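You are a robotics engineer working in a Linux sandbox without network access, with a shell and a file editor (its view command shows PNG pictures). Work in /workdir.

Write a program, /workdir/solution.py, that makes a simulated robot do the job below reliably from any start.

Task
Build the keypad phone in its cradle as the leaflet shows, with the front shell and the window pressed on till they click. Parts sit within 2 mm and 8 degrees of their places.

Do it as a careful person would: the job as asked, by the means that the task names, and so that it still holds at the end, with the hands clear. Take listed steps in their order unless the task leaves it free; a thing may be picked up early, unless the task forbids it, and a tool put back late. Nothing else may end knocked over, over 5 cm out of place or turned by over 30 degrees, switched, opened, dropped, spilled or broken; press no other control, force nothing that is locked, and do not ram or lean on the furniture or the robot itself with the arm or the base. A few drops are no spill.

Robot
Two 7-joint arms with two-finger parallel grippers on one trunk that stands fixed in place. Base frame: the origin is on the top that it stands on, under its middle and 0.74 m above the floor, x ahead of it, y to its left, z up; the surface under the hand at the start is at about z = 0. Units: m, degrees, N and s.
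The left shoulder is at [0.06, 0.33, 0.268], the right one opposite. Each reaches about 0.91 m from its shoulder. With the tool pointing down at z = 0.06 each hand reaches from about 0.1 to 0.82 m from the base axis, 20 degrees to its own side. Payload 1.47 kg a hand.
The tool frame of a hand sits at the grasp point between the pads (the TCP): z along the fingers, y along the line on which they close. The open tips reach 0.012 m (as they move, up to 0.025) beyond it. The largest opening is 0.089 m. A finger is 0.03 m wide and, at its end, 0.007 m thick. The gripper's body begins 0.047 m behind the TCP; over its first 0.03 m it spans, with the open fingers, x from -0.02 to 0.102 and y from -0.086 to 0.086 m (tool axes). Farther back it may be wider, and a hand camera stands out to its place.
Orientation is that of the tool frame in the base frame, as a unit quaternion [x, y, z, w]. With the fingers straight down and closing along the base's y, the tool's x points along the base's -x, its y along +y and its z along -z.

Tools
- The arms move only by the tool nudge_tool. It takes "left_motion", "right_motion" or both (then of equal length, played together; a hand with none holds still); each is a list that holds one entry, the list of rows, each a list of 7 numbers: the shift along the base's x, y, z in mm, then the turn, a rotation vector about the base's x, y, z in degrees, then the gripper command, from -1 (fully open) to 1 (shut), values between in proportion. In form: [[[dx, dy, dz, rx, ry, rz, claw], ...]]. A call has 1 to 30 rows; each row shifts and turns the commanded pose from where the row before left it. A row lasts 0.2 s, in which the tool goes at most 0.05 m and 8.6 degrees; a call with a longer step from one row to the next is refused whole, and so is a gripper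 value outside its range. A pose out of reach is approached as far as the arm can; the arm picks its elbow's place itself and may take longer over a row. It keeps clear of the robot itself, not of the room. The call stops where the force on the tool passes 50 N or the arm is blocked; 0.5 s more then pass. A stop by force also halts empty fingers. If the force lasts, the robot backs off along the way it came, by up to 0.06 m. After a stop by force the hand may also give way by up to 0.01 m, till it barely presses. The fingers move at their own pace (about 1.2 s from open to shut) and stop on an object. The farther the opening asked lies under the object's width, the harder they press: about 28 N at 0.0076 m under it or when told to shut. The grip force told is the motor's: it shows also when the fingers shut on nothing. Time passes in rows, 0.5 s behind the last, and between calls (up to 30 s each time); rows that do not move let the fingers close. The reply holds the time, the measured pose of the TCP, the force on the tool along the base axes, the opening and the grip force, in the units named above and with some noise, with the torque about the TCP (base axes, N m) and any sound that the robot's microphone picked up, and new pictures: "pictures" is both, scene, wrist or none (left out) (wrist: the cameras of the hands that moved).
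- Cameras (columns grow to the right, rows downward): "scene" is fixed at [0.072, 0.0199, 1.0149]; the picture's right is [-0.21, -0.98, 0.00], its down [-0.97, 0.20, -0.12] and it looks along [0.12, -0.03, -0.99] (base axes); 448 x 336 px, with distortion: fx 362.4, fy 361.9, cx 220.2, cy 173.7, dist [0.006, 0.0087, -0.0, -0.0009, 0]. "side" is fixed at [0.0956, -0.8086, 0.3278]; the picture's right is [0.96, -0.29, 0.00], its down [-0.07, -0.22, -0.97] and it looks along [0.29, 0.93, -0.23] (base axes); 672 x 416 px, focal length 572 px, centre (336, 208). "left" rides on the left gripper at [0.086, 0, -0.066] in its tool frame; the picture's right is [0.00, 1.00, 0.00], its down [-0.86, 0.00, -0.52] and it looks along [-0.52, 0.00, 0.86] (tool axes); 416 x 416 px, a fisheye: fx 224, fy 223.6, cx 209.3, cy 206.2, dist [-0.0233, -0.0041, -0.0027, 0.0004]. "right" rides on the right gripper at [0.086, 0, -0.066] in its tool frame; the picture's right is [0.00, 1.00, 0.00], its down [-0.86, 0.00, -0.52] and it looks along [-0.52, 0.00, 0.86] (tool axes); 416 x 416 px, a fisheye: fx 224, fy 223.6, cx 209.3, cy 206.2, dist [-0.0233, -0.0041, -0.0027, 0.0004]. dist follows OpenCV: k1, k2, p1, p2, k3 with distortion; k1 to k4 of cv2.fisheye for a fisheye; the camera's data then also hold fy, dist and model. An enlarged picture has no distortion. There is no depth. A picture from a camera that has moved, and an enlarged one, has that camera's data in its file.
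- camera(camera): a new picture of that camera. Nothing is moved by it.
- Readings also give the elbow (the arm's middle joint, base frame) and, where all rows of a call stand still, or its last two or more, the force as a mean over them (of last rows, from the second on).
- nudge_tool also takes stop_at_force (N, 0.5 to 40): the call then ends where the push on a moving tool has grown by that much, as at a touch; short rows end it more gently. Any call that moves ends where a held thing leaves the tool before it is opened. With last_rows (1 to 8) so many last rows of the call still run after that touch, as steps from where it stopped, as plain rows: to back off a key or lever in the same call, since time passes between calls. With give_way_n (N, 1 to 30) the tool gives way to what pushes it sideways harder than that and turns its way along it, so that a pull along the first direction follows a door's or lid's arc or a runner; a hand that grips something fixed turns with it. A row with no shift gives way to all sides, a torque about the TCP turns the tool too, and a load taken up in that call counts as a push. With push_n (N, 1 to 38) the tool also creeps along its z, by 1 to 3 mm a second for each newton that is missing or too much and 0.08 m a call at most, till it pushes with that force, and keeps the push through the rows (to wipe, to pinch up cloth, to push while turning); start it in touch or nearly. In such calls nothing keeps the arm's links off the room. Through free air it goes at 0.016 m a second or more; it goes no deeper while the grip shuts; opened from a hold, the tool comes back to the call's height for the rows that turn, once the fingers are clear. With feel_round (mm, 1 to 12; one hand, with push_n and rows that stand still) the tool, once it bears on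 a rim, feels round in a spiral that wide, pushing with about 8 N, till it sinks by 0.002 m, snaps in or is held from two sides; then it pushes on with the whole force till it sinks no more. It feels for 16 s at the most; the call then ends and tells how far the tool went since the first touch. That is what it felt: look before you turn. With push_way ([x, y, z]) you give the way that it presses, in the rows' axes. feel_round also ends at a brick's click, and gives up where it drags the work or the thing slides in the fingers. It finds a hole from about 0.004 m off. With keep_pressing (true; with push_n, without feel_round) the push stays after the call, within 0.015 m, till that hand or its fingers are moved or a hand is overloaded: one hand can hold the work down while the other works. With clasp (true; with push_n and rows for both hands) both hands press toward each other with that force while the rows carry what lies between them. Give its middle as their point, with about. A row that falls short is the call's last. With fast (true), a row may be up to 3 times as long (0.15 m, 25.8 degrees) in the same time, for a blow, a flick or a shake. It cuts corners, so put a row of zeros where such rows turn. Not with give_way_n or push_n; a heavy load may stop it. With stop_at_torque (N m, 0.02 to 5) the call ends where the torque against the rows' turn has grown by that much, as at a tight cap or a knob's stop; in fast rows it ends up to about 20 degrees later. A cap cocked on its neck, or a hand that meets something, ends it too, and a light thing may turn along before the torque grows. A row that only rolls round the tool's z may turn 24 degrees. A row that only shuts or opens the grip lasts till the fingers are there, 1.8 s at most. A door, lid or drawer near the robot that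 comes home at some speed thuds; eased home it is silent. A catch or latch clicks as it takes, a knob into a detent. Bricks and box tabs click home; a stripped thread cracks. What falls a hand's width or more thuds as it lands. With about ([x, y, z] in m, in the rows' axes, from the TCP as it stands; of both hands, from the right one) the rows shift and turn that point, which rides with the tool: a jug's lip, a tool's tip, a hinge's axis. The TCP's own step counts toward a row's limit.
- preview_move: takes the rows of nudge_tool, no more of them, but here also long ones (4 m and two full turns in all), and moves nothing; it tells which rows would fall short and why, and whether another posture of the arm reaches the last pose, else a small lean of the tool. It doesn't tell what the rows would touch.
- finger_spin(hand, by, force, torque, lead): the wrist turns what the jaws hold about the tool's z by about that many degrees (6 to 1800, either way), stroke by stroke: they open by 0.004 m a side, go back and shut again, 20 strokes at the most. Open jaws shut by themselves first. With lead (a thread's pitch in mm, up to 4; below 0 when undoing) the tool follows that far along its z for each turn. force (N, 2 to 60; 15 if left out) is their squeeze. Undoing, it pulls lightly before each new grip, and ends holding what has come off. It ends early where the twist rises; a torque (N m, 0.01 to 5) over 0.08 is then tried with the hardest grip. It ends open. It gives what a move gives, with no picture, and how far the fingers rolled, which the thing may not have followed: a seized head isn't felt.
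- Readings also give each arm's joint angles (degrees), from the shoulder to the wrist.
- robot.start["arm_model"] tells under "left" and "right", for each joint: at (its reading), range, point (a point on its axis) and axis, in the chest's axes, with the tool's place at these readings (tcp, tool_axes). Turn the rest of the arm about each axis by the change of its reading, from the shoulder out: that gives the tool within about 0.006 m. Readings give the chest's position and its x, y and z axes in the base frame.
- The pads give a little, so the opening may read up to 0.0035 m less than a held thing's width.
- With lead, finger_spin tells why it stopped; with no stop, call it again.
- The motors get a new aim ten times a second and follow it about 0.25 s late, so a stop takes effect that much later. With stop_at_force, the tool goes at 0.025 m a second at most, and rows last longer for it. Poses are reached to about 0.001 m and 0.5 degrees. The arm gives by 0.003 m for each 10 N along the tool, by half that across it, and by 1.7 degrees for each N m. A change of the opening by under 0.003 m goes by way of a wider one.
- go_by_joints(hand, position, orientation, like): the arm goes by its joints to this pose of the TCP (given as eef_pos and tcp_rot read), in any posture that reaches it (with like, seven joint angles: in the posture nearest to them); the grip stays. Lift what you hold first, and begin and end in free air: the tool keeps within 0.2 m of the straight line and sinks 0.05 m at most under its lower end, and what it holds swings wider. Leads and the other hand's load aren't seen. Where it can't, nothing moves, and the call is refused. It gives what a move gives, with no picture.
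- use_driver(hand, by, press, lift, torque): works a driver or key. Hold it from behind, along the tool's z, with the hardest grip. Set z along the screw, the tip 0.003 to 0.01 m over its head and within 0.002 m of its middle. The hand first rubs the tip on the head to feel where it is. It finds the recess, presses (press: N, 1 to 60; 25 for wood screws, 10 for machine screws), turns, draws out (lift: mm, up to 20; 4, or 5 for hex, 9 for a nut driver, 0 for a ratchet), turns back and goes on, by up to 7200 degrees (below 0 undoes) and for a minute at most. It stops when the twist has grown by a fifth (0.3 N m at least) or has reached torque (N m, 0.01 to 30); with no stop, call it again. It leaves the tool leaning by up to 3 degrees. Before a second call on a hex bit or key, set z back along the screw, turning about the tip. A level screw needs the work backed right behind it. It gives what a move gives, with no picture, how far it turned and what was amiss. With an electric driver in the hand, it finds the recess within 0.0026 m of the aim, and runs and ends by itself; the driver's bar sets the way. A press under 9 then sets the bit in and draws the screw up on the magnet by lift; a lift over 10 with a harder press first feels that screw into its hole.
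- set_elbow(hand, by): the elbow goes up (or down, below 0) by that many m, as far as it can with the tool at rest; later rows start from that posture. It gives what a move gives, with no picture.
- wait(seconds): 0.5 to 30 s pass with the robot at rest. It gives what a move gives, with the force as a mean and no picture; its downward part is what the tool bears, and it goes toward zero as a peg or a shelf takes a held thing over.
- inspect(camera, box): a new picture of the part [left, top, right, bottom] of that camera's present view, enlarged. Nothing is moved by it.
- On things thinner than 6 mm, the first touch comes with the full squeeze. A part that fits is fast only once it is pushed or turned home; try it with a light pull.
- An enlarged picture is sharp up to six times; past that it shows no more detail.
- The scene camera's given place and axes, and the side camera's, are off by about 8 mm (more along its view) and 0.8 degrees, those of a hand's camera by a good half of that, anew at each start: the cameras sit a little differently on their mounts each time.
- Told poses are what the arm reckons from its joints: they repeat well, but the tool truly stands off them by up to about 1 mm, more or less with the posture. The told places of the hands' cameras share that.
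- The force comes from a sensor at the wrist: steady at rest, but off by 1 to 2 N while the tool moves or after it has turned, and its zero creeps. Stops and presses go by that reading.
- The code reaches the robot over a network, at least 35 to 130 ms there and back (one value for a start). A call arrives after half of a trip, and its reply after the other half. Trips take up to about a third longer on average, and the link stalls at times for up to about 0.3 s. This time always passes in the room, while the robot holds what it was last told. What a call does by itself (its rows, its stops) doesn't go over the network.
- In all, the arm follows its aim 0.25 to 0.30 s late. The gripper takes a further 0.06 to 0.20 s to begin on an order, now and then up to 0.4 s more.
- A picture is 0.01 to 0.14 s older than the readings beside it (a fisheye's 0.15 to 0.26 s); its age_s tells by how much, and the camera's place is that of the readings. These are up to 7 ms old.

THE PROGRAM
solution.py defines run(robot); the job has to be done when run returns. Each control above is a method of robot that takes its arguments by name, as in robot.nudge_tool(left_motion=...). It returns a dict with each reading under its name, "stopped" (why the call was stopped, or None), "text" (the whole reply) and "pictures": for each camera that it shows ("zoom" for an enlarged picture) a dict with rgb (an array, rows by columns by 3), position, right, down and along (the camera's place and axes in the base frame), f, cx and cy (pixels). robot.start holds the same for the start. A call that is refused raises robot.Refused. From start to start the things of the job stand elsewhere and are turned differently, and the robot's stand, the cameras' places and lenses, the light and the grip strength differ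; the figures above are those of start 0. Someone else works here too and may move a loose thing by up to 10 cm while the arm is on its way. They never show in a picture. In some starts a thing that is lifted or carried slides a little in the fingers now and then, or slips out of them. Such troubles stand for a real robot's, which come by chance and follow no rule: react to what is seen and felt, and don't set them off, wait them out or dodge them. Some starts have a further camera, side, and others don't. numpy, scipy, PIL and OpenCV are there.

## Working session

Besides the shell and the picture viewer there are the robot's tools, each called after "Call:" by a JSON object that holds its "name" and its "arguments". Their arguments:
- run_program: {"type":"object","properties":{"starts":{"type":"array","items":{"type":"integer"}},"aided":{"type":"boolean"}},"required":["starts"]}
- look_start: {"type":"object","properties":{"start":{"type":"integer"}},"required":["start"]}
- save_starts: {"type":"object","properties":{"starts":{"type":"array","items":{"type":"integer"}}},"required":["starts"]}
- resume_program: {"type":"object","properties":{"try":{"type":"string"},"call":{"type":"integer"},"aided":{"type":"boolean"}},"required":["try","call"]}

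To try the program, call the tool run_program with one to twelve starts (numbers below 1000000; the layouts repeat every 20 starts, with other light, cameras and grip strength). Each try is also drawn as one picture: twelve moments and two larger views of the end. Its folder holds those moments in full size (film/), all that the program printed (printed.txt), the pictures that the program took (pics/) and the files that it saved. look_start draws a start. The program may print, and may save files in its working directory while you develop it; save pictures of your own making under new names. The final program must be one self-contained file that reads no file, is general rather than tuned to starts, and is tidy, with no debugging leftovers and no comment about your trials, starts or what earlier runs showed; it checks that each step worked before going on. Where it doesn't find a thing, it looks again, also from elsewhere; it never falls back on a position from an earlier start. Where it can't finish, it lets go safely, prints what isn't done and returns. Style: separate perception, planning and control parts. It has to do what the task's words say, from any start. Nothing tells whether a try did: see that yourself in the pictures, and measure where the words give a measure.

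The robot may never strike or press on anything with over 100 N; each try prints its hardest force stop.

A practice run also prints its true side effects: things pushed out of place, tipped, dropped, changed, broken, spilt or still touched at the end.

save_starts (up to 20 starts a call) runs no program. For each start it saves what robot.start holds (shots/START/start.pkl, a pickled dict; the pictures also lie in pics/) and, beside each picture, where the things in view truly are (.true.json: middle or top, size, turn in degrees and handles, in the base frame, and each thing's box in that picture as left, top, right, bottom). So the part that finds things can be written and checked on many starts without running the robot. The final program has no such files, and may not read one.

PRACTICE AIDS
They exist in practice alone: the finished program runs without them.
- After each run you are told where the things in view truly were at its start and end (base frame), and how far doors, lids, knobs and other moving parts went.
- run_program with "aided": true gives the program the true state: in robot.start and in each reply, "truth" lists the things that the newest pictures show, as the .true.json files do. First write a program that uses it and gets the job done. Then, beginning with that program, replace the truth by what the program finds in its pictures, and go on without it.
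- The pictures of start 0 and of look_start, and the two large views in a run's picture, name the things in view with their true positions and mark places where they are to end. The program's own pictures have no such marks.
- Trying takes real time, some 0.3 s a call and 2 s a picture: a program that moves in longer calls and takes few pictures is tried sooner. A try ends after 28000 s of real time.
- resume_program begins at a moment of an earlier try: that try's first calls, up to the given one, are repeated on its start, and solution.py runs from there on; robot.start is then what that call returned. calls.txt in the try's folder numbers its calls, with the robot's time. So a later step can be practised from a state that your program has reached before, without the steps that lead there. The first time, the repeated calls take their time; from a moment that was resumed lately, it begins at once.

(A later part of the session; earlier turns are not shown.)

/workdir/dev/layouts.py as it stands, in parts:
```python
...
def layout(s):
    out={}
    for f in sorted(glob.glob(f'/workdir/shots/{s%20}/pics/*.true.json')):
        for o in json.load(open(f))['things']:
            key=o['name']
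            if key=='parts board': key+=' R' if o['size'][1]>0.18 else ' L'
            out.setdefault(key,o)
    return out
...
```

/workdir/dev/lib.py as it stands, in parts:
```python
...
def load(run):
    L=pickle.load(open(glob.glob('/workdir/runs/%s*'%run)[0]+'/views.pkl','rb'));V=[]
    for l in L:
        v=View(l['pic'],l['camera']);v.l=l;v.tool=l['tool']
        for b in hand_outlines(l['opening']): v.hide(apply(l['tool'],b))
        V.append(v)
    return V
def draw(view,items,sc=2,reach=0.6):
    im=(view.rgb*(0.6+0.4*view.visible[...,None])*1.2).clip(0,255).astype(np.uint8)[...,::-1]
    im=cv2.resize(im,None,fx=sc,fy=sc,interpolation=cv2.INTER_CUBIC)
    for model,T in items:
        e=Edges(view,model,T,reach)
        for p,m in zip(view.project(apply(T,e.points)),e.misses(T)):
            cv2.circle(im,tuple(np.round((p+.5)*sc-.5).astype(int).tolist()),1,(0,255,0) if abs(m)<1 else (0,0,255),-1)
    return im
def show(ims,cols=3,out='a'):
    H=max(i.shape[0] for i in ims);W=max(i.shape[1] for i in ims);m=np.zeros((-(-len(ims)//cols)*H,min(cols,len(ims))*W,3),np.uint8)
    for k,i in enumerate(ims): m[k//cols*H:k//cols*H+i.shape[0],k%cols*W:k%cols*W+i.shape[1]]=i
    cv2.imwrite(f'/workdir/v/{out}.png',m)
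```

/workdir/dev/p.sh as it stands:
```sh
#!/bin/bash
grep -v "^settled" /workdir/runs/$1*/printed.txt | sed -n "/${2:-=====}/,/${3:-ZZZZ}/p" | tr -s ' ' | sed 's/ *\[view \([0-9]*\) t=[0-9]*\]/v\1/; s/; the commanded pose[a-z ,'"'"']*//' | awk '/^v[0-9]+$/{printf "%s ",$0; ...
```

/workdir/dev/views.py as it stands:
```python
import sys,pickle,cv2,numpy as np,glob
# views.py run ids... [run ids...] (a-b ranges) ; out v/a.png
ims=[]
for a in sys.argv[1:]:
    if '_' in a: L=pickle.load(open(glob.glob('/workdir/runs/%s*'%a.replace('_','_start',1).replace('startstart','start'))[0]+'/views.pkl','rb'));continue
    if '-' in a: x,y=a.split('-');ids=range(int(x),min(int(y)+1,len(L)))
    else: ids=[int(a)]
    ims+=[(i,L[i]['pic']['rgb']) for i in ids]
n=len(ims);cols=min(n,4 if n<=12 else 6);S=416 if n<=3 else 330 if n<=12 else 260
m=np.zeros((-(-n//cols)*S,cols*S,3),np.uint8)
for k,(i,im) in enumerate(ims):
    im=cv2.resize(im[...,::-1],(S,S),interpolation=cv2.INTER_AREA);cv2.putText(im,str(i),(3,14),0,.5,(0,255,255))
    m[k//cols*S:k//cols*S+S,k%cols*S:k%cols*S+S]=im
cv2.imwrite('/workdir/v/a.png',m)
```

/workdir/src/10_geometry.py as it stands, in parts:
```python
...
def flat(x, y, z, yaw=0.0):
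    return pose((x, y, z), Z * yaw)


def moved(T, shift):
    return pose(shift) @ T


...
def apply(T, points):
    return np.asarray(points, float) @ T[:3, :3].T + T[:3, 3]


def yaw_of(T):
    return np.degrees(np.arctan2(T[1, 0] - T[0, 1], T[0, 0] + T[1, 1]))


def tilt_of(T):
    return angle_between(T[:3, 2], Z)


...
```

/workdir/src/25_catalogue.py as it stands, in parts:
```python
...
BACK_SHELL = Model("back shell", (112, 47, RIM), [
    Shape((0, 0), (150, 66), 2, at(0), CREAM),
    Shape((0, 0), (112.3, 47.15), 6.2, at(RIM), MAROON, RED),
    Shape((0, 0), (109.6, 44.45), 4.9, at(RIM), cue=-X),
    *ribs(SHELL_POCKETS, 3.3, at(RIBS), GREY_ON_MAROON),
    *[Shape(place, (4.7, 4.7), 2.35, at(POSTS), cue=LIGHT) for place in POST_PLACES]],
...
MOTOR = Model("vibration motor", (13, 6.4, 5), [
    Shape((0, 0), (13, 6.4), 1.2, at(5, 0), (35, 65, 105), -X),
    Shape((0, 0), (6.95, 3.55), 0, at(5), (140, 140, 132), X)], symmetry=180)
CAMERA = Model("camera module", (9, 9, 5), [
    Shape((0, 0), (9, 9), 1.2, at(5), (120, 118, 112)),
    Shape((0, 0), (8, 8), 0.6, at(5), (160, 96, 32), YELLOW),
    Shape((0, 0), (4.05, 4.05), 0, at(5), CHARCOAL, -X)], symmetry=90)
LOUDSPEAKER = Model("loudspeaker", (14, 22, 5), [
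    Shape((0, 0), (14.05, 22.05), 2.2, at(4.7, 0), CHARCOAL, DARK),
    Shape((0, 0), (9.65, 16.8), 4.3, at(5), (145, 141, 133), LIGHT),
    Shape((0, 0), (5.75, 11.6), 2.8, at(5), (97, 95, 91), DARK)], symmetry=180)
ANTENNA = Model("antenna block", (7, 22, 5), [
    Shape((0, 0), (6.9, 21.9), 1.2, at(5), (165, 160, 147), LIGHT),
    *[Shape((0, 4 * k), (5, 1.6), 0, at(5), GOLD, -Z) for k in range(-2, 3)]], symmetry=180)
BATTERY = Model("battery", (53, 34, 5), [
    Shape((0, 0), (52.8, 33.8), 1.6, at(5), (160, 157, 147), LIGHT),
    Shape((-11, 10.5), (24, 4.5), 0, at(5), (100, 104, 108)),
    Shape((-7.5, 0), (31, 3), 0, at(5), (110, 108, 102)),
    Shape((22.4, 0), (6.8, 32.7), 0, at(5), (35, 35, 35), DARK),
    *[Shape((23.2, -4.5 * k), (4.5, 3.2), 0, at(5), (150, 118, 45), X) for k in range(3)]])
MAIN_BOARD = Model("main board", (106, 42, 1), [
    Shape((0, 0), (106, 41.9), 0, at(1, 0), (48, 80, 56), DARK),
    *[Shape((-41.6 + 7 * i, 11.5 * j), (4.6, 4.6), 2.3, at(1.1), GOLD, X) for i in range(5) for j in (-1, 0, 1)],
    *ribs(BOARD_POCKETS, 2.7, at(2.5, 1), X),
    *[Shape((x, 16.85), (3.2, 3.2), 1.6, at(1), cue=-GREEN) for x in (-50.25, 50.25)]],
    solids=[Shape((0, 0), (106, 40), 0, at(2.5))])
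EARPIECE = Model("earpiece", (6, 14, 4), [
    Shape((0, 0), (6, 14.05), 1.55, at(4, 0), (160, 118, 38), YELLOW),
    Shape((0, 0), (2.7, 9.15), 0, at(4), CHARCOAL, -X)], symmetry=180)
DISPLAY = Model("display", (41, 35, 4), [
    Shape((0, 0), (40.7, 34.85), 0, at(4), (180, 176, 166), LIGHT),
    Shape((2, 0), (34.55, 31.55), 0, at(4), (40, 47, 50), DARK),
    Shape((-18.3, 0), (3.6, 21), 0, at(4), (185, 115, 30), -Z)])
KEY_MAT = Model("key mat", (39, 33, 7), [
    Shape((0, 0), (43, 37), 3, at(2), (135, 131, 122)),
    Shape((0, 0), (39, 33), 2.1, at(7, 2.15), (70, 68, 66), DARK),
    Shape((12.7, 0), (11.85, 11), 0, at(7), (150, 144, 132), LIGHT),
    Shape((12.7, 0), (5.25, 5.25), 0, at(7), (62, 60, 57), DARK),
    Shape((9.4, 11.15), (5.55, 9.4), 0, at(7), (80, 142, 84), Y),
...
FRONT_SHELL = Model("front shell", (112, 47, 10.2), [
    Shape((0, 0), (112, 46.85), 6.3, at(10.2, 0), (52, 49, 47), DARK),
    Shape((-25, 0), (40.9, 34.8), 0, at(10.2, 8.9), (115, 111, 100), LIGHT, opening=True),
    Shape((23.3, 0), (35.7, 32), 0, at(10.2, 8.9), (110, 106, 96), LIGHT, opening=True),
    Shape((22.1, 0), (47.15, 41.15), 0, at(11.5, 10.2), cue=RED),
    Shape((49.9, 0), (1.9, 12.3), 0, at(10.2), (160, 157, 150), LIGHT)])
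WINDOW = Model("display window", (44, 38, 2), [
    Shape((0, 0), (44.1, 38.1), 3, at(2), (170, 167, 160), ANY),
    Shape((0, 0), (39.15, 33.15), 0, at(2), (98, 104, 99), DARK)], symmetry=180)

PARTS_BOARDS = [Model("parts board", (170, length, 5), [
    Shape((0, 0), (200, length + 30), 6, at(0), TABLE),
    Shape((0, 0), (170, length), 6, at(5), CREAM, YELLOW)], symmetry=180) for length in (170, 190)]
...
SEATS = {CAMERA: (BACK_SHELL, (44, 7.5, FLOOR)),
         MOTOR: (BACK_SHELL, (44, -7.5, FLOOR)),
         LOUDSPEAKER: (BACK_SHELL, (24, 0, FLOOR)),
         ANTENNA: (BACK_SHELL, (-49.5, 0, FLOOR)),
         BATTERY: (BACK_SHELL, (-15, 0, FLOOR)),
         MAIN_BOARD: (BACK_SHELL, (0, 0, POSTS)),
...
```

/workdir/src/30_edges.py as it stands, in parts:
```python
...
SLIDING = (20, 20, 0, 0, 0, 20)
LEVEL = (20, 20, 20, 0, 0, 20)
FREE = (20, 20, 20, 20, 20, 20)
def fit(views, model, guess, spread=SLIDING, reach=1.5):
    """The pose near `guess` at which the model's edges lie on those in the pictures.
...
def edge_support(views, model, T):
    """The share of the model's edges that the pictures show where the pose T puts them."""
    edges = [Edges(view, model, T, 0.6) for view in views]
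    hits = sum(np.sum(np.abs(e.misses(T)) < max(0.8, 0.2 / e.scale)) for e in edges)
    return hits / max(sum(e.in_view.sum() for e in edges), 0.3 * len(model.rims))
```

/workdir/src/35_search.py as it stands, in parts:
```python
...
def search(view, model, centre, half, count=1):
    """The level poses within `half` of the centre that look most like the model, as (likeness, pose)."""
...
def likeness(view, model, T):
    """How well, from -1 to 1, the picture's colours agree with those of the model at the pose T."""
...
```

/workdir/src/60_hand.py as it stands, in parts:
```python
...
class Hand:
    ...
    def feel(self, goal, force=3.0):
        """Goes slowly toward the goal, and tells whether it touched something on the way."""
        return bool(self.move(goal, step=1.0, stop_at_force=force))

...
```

View /workdir/v/a.png

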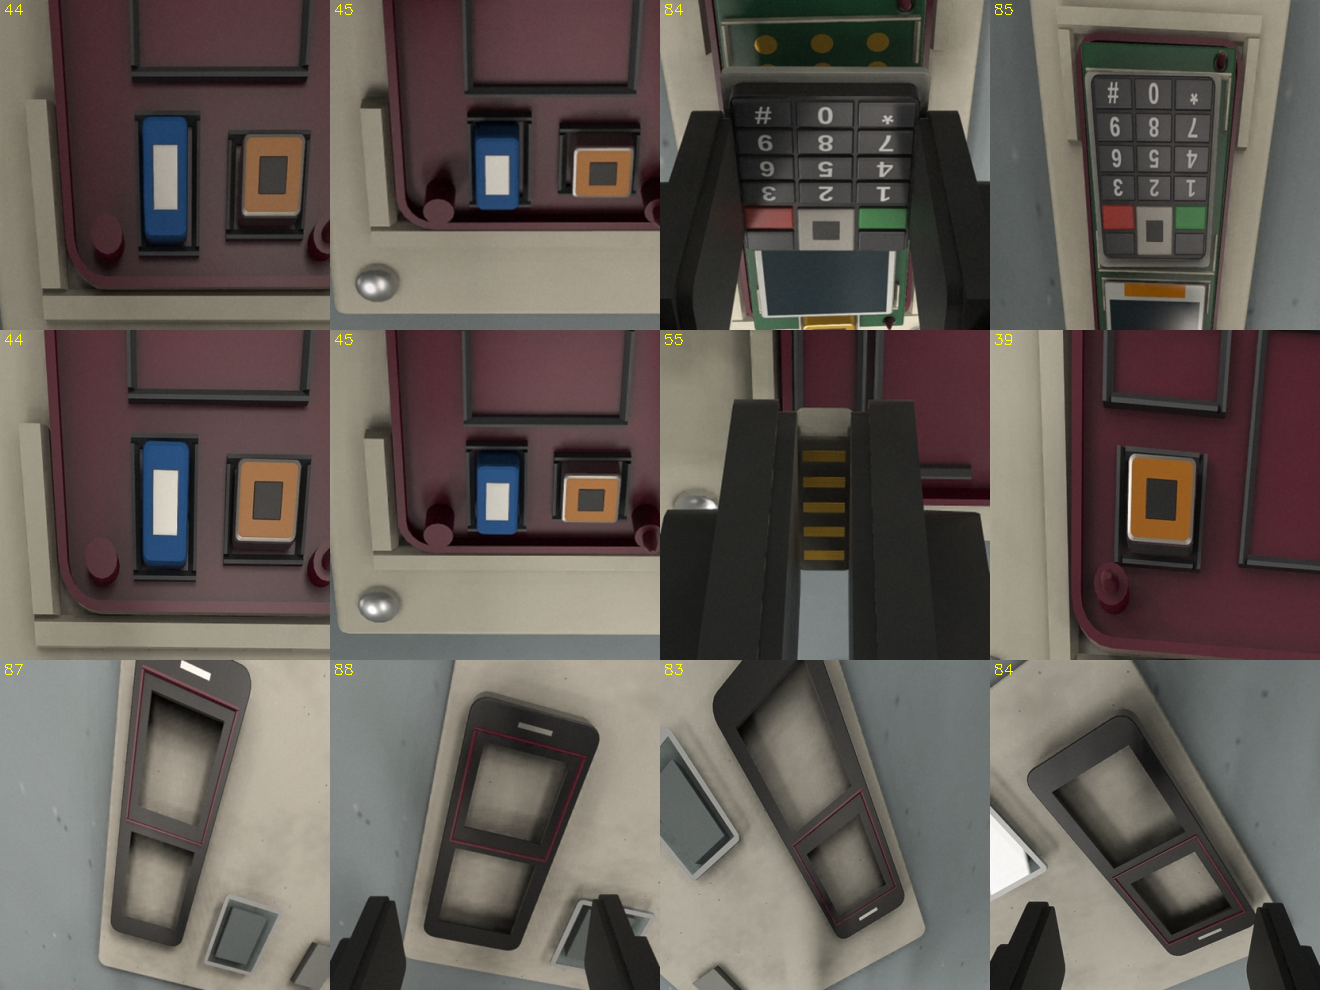

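```bash
cd /workdir && cat >> dev/lib.py <<'E'
NAMES={'back shell':BACK_SHELL,'vibration motor':MOTOR,'camera module':CAMERA,'loudspeaker':LOUDSPEAKER,'antenna block':ANTENNA,'grey battery':BATTERY,'earpiece':EARPIECE,'main board':MAIN_BOARD,'front shell':FRONT_SHELL,'display window':WINDOW,'small display':DISPLAY,'key mat':KEY_MAT}
def truth_of(s): return {NAMES[n]:flat(*np.array(o['centre'][:2])*1000,o['foot_top_z'][0]*1000,o['yaw']) for n,o in layout(s).items() if n in NAMES}
def desc(T): return '%s y%.1f t%.1f'%(T[:3,3],yaw_of(T),tilt_of(T))
E
cat > /tmp/a.py <<'E'
exec(open('/workdir/dev/lib.py').read())
ims=[]
for run,s,k in(('013_start40',0,87),('013_start25',5,83),('013_start22',2,79),('013_start38',18,65)):
    V=load(run)[k:k+2];m=FRONT_SHELL;T0=truth_of(s)[m]
    sc,r=search(V[0],m,T0[:3,3],10)[0];print(run,'true',desc(T0),'rough',sc,desc(r))
    top=apply(r,m.top);ray=V[0].camera[:3,3]-top
    print(np.array([likeness(V[1],m,moved(r,ray/ray[2]*d)) for d in range(-10,11,2)]))
    for sp,re in((SLIDING,3),(LEVEL,3),(FREE,4),(FREE,2),(FREE,1)):
        T=fit(V,m,r,sp,re);print(sp,re,desc(T),edge_support(V,m,T))
    T=fit(V,m,T0,FREE,1);print('from truth',desc(T),edge_support(V,m,T))
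    if len(ims)<4: ims+=[draw(v,[(m,T)],1.5) for v in V]
show(ims,2)
E
python3 /tmp/a.py
```

```text
013_start40 true [ 341. -250.    5.] y-105.0 t0.0 rough 0.5665951 [ 343.17 -245.66    5.  ] y-108.0 t0.0
[ 0.8   0.8   0.78  0.73  0.57  0.45  0.29  0.14  0.01 -0.06 -0.14]
(20, 20, 0, 0, 0, 20) 3 [ 342.67 -246.21    5.  ] y-105.4 t0.0 0.4461994076999013
(20, 20, 20, 0, 0, 20) 3 [ 342.49 -247.04    5.63] y-105.4 t0.0 0.49454905847373637
(20, 20, 20, 20, 20, 20) 4 [ 341.89 -249.02    5.15] y-105.3 t1.2 0.5094905094905094
(20, 20, 20, 20, 20, 20) 2 [ 343.07 -245.3     5.84] y-105.4 t0.7 0.48619329388560156
(20, 20, 20, 20, 20, 20) 1 [ 343.18 -245.36    5.94] y-105.3 t1.8 0.48520710059171596
from truth [ 341.59 -250.52    5.74] y-105.4 t0.4 0.7801204819277109
013_start25 true [ 389. -197.    5.] y-58.0 t0.0 rough 0.61326265 [ 389. -197.    5.] y-60.0 t0.0
[ 0.67  0.67  0.64  0.53  0.5   0.41  0.26  0.03 -0.06 -0.17 -0.3 ]
(20, 20, 0, 0, 0, 20) 3 [ 388.49 -197.3     5.  ] y-58.3 t0.0 0.675730110775428
(20, 20, 20, 0, 0, 20) 3 [ 388.49 -197.16    5.38] y-58.3 t0.0 0.7083753784056509
(20, 20, 20, 20, 20, 20) 4 [ 388.54 -197.09    5.48] y-58.3 t0.7 0.7124117053481333
(20, 20, 20, 20, 20, 20) 2 [ 388.54 -197.09    5.48] y-58.3 t0.7 0.7124117053481333
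(20, 20, 20, 20, 20, 20) 1 [ 388.54 -197.09    5.48] y-58.3 t0.7 0.7124117053481333
from truth [ 388.54 -197.09    5.48] y-58.3 t0.7 0.7124117053481333
013_start22 true [ 355. -105.    5.] y-65.0 t0.0 rough 0.51014465 [ 355.   -100.66    5.  ] y-66.0 t0.0
[ 0.75  0.79  0.76  0.74  0.68  0.5   0.27  0.07 -0.07 -0.18 -0.19]
(20, 20, 0, 0, 0, 20) 3 [ 354.94 -103.9     5.  ] y-65.4 t0.0 0.46379853095487933
(20, 20, 20, 0, 0, 20) 3 [ 354.85 -104.39    6.08] y-65.4 t0.0 0.7185185185185186
(20, 20, 20, 20, 20, 20) 4 [ 354.87 -104.42    6.13] y-65.4 t0.2 0.7319915254237288
(20, 20, 20, 20, 20, 20) 2 [ 354.28 -101.55    4.58] y-65.5 t2.9 0.4493801652892562
(20, 20, 20, 20, 20, 20) 1 [ 354.23 -101.35    4.42] y-65.5 t3.0 0.43666323377960864
from truth [ 354.87 -104.42    6.13] y-65.4 t0.3 0.7309322033898306
013_start38 true [ 317. -217.    5.] y-88.0 t0.0 rough 0.5553915 [ 317.   -210.49    5.  ] y-90.0 t0.0
[ 0.77  0.78  0.73  0.6   0.47  0.34  0.19  0.09  0.01 -0.03 -0.02]
(20, 20, 0, 0, 0, 20) 3 [ 316.11 -210.9     5.  ] y-88.5 t0.0 0.39546858908341914
(20, 20, 20, 0, 0, 20) 3 [ 316.12 -210.76    5.73] y-88.5 t0.0 0.44593202883625127
(20, 20, 20, 20, 20, 20) 4 [ 315.85 -212.37    4.1 ] y-87.9 t3.7 0.40552016985138006
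(20, 20, 20, 20, 20, 20) 2 [ 316.2  -210.35    5.85] y-88.5 t0.8 0.44593202883625127
(20, 20, 20, 20, 20, 20) 1 [ 316.07 -210.28    5.54] y-88.5 t0.5 0.44799176107106076
from truth [ 316.28 -216.83    5.77] y-88.5 t0.3 0.7193548387096774
```

View /workdir/v/a.png

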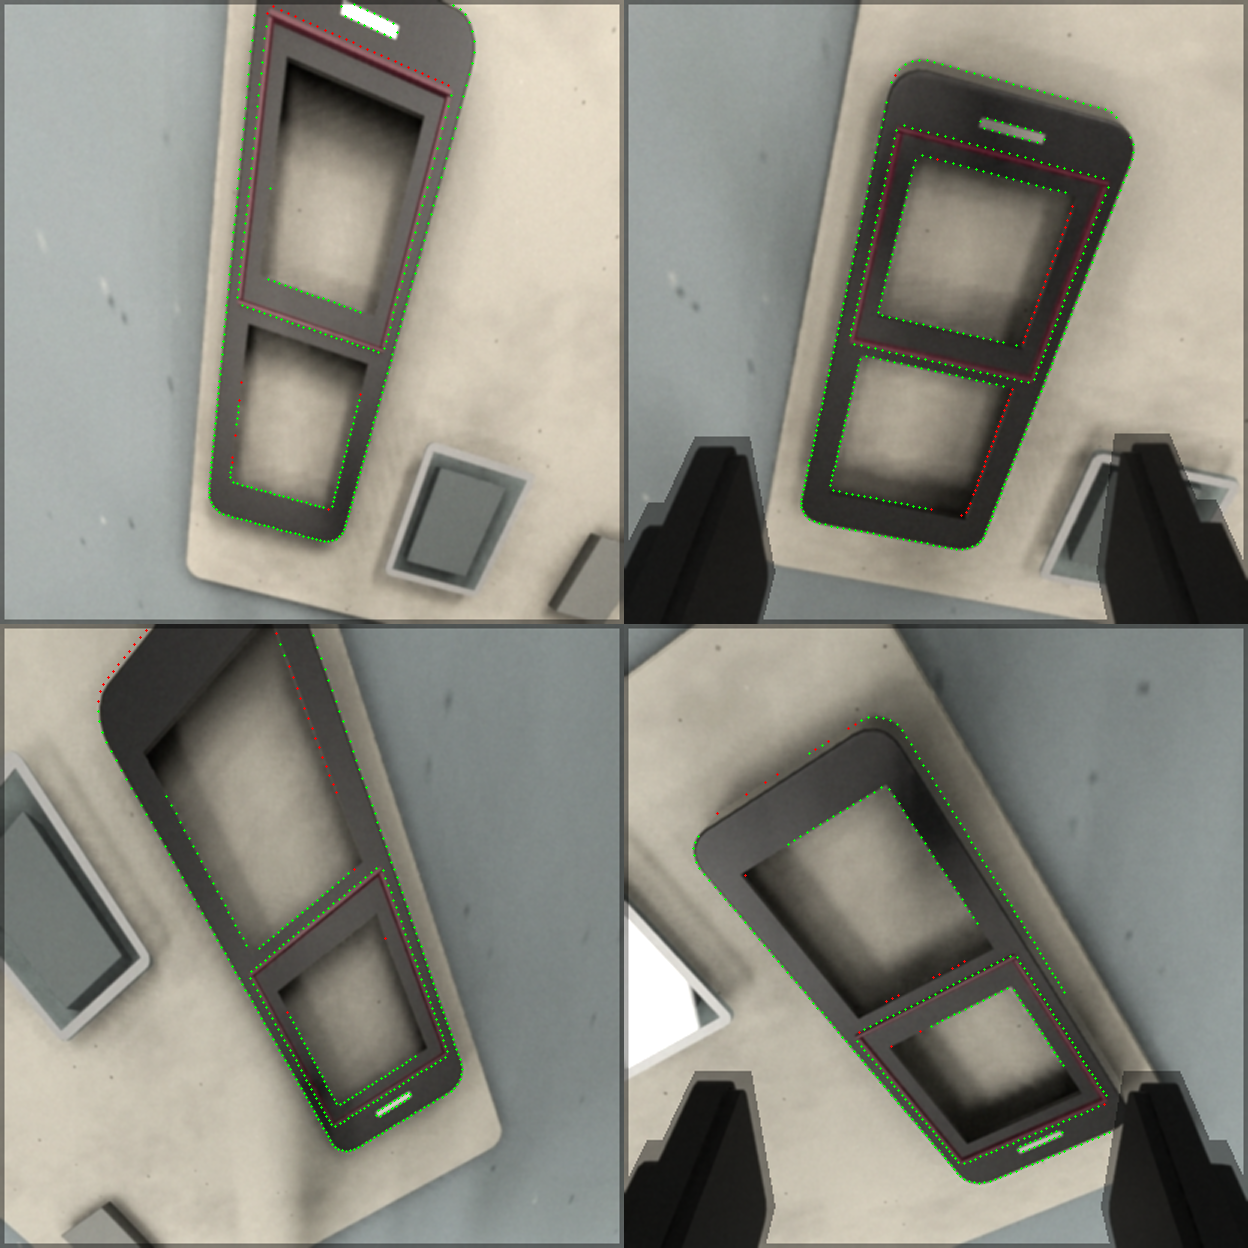

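```bash
cd /workdir
python3 dev/views.py 013_25 15-35
```

```text
(no output)
```

View /workdir/v/a.png

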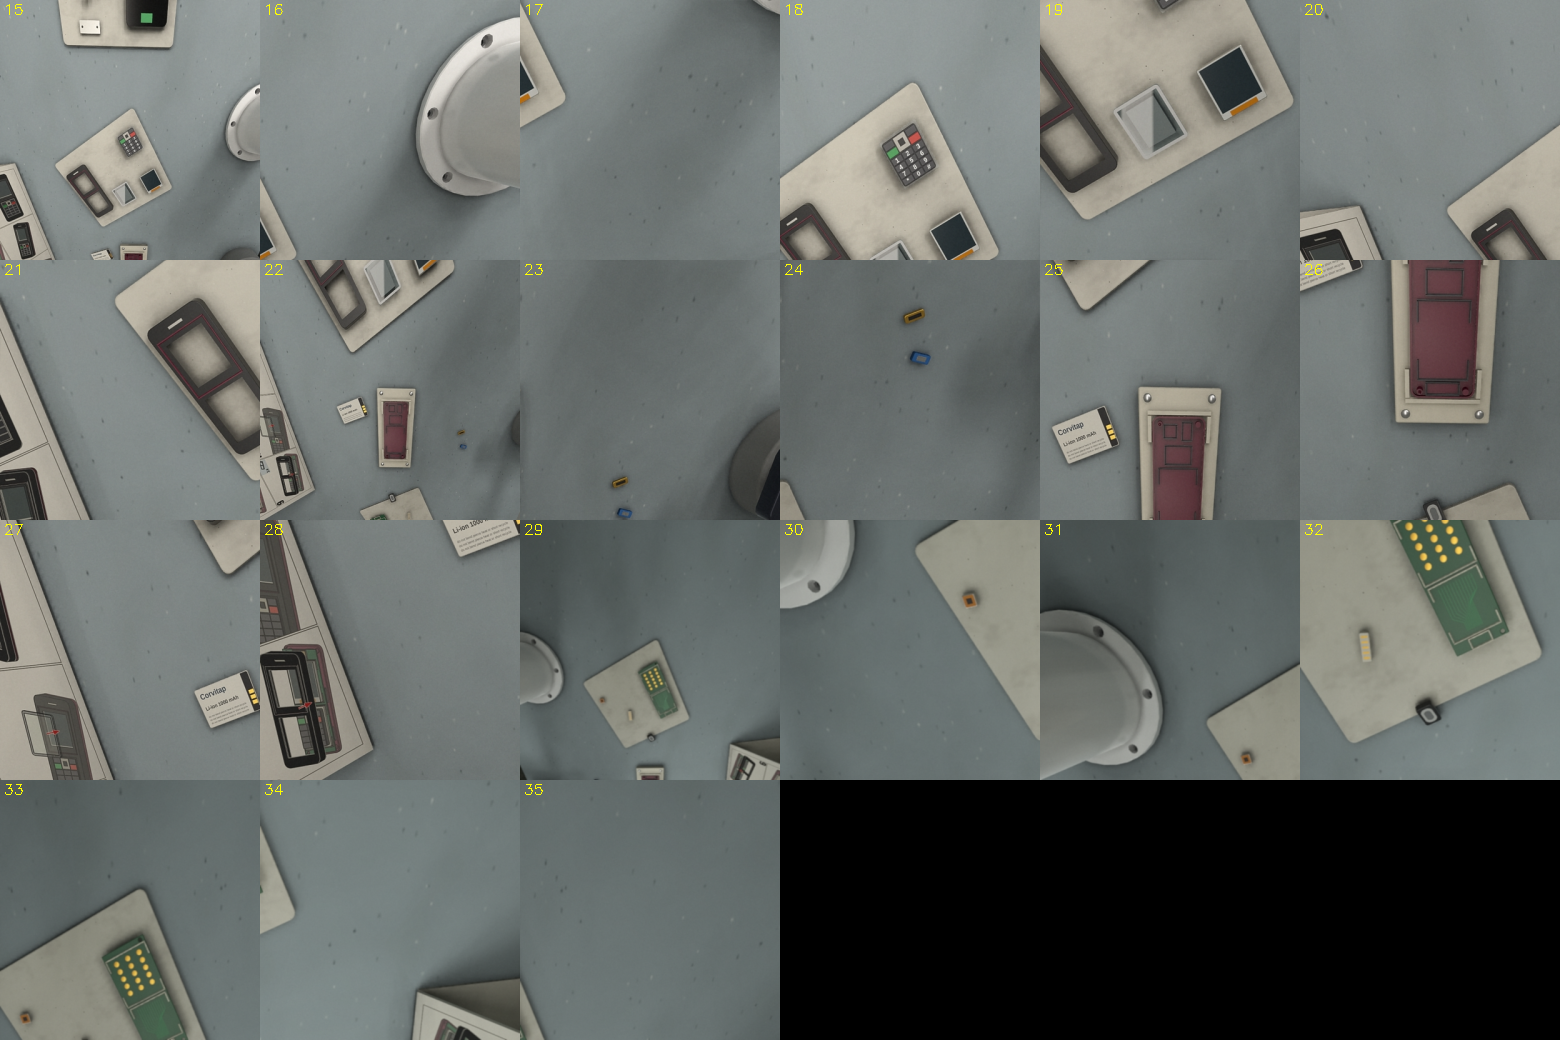

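```bash
cd /workdir && nproc && cat > /tmp/a.py <<'E'
exec(open('/workdir/dev/lib.py').read())
from multiprocessing import Pool
cv2.setNumThreads(1)
def one(a):
    run,s=a;V=load(run);tr=truth_of(s);out=[run]
    for o in layout(s).values():
        if o['name']=='parts board' and o['size'][0]==0.17 and o['size'][1] in(0.17,0.19): tr[PARTS_BOARDS[o['size'][1]>0.18]]=flat(*np.array(o['centre'][:2])*1000,0,o['yaw'])
    tiles=[v for v in V if v.l['radius']==100];k=V.index(tiles[0]);wide=[v for v in V[k-1:] if v.l['radius']==240]
    for m in[*SEATS,*PARTS_BOARDS]:
        t=time.time();C=[]
        for v in(wide if m.radius>35 else tiles):
            C+=search(v,m,v.l['centre']+(0,0,3*(m.radius<80)),v.l['radius']-10,3)
        d=lambda T:np.linalg.norm(T[:2,3]-tr[m][:2,3]) if m in tr else 99
        good=[c for c in C if d(c[1])<10];bad=sorted([c for c in C if d(c[1])>=10],key=lambda c:-c[0])[:3]
        def what(T):
            n=min(tr,key=lambda o:np.linalg.norm(T[:2,3]-tr[o][:2,3])/o.radius);return n.name[:5] if np.linalg.norm(T[:2,3]-tr[n][:2,3])<n.radius else ''
        out.append('%-16s %.1fs good %s bad %s'%(m.name,time.time()-t,np.array([c[0] for c in good]),['%.2f %d,%d %s'%(c[0],*c[1][:2,3],what(c[1])) for c in bad]))
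    return '\n'.join(out)
for r in Pool(4).map(one,(('013_start40',0),('013_start25',5),('013_start22',2),('013_start38',18))): print(r)
E
python3 /tmp/a.py
```

```text
2
013_start40
camera module    7.8s good [0.95] bad ['0.76 288,-305 parts', '0.75 263,-22 back ', '0.75 289,-252 parts']
vibration motor  14.1s good [0.56 0.92] bad ['0.56 517,150 ', '0.52 211,-244 key m', '0.52 213,-238 parts']
loudspeaker      29.6s good [0.97 0.98] bad ['0.69 531,72 ', '0.68 534,91 ', '0.64 521,127 ']
antenna block    28.1s good [0.76] bad ['0.70 237,-152 parts', '0.66 304,-53 ', '0.66 301,94 ']
battery          12.1s good [0.87] bad ['0.82 183,269 parts', '0.81 503,25 ', '0.81 230,271 parts']
main board       3.5s good [0.77] bad ['0.44 295,169 parts', '0.42 151,228 parts', '0.42 181,-202 parts']
earpiece         13.8s good [0.89] bad ['0.79 271,85 ', '0.78 323,-22 back ', '0.78 264,65 back ']
display          14.0s good [0.67 0.93] bad ['0.74 293,-188 displ', '0.70 533,-105 ', '0.70 509,58 ']
key mat          17.6s good [0.62 0.61 0.61] bad ['0.58 234,-163 displ', '0.57 294,-194 displ', '0.56 535,-107 ']
front shell      3.2s good [0.79] bad ['0.62 499,-3 ', '0.57 319,326 batte', '0.56 365,-456 ']
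display window   6.5s good [0.81] bad ['0.74 230,-173 displ', '0.72 534,-60 ', '0.71 543,3 ']
parts board      1.2s good [] bad ['0.51 188,203 parts', '0.50 192,196 parts', '0.43 407,136 ']
parts board      0.9s good [] bad ['0.50 195,187 parts', '0.49 177,200 anten', '0.45 404,137 ']
013_start25
camera module    7.7s good [0.93 0.91 0.58] bad ['0.74 389,-274 parts', '0.73 352,-237 parts', '0.73 389,-274 parts']
vibration motor  14.2s good [0.61 0.81] bad ['0.54 293,-282 parts', '0.53 300,-292 key m', '0.53 299,174 louds']
loudspeaker      29.6s good [] bad ['0.63 322,47 back ', '0.62 549,139 ', '0.59 260,47 back ']
antenna block    28.2s good [0.8] bad ['0.70 246,-206 parts', '0.65 343,-244 parts', '0.65 344,-310 parts']
battery          12.2s good [0.81 0.81] bad ['0.82 346,-215 parts', '0.82 533,-38 ', '0.81 362,-241 parts']
main board       3.6s good [0.77] bad ['0.45 169,319 parts', '0.44 387,246 parts', '0.43 190,218 parts']
earpiece         14.1s good [0.9  0.4  0.31 0.91] bad ['0.76 267,84 ', '0.75 261,64 back ', '0.75 269,-41 ']
display          13.8s good [0.91 0.91] bad ['0.71 531,-5 ', '0.67 281,-22 back ', '0.67 280,63 back ']
key mat          17.8s good [0.51] bad ['0.58 258,-226 displ', '0.57 258,-226 displ', '0.55 533,-3 ']
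front shell      3.1s good [0.85] bad ['0.65 354,-185 parts', '0.61 339,217 parts', '0.61 228,198 parts']
display window   6.9s good [] bad ['0.76 258,-225 displ', '0.74 258,-225 displ', '0.73 536,-3 ']
parts board      1.0s good [] bad ['0.50 222,239 parts', '0.38 325,-297 parts', '0.37 420,128 ']
parts board      0.4s good [] bad ['0.45 213,232 parts', '0.36 427,150 ', '0.36 318,-305 parts']
013_start22
camera module    7.7s good [0.93 0.91] bad ['0.67 180,359 parts', '0.66 212,352 parts', '0.66 229,312 parts']
vibration motor  14.3s good [0.95 0.94] bad ['0.63 541,257 ', '0.63 494,232 ', '0.60 138,265 ']
loudspeaker      30.0s good [0.96] bad ['0.71 508,154 ', '0.70 510,173 ', '0.63 327,357 main ']
antenna block    28.4s good [0.71 0.7 ] bad ['0.67 213,-96 parts', '0.67 213,-96 parts', '0.59 214,364 parts']
battery          11.8s good [0.47 0.88 0.82] bad ['0.83 527,202 ', '0.82 192,415 parts', '0.81 234,424 parts']
main board       3.6s good [0.77] bad ['0.44 198,252 parts', '0.44 271,268 parts', '0.41 352,316 parts']
earpiece         14.1s good [0.49 0.9 ] bad ['0.67 179,360 parts', '0.67 213,352 parts', '0.67 221,337 parts']
display          13.8s good [0.68 0.94 0.86 0.93] bad ['0.76 512,-24 ', '0.74 487,141 ', '0.73 487,142 ']
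key mat          16.6s good [0.52] bad ['0.65 484,145 ', '0.58 222,-114 displ', '0.57 223,-118 displ']
front shell      3.2s good [0.79 0.57] bad ['0.63 191,304 parts', '0.61 480,79 ', '0.55 191,313 parts']
display window   6.6s good [0.8] bad ['0.81 519,-25 ', '0.77 222,-117 displ', '0.76 222,-117 displ']
parts board      1.2s good [] bad ['0.49 218,352 parts', '0.35 390,241 ', '0.33 510,193 ']
parts board      1.0s good [] bad ['0.46 236,355 parts', '0.35 381,237 ', '0.34 422,414 ']
013_start38
camera module    7.5s good [0.94] bad ['0.78 197,212 parts', '0.78 196,205 parts', '0.78 279,-284 parts']
vibration motor  13.5s good [0.86 0.61 0.89 0.89] bad ['0.58 522,48 ', '0.52 522,48 ', '0.50 189,-248 key m']
loudspeaker      29.2s good [0.97 0.95] bad ['0.62 377,7 batte', '0.59 489,182 ', '0.59 66,-383 ']
antenna block    28.3s good [] bad ['0.71 186,-152 parts', '0.69 292,-49 ', '0.68 254,-235 parts']
battery          12.1s good [0.83 0.83] bad ['0.80 273,-243 parts', '0.80 273,-210 parts', '0.80 274,-257 parts']
main board       3.5s good [0.75] bad ['0.46 267,200 parts', '0.44 128,227 parts', '0.44 238,-313 parts']
earpiece         13.9s good [0.91] bad ['0.81 313,-41 ', '0.81 269,84 ', '0.81 321,-23 back ']
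display          13.7s good [0.93] bad ['0.75 250,-170 displ', '0.71 513,-56 ', '0.71 519,56 ']
key mat          18.0s good [0.61 0.51] bad ['0.60 253,-176 displ', '0.59 187,-176 displ', '0.57 510,183 ']
front shell      3.1s good [0.79] bad ['0.62 495,110 ', '0.61 388,8 batte', '0.59 362,-446 ']
display window   6.5s good [0.82] bad ['0.76 185,-170 displ', '0.69 520,-55 ', '0.67 510,177 ']
parts board      1.2s good [] bad ['0.49 175,257 parts', '0.43 171,259 parts', '0.42 424,-130 ']
parts board      1.3s good [] bad ['0.47 163,260 parts', '0.42 149,182 parts', '0.42 413,50 ']
```

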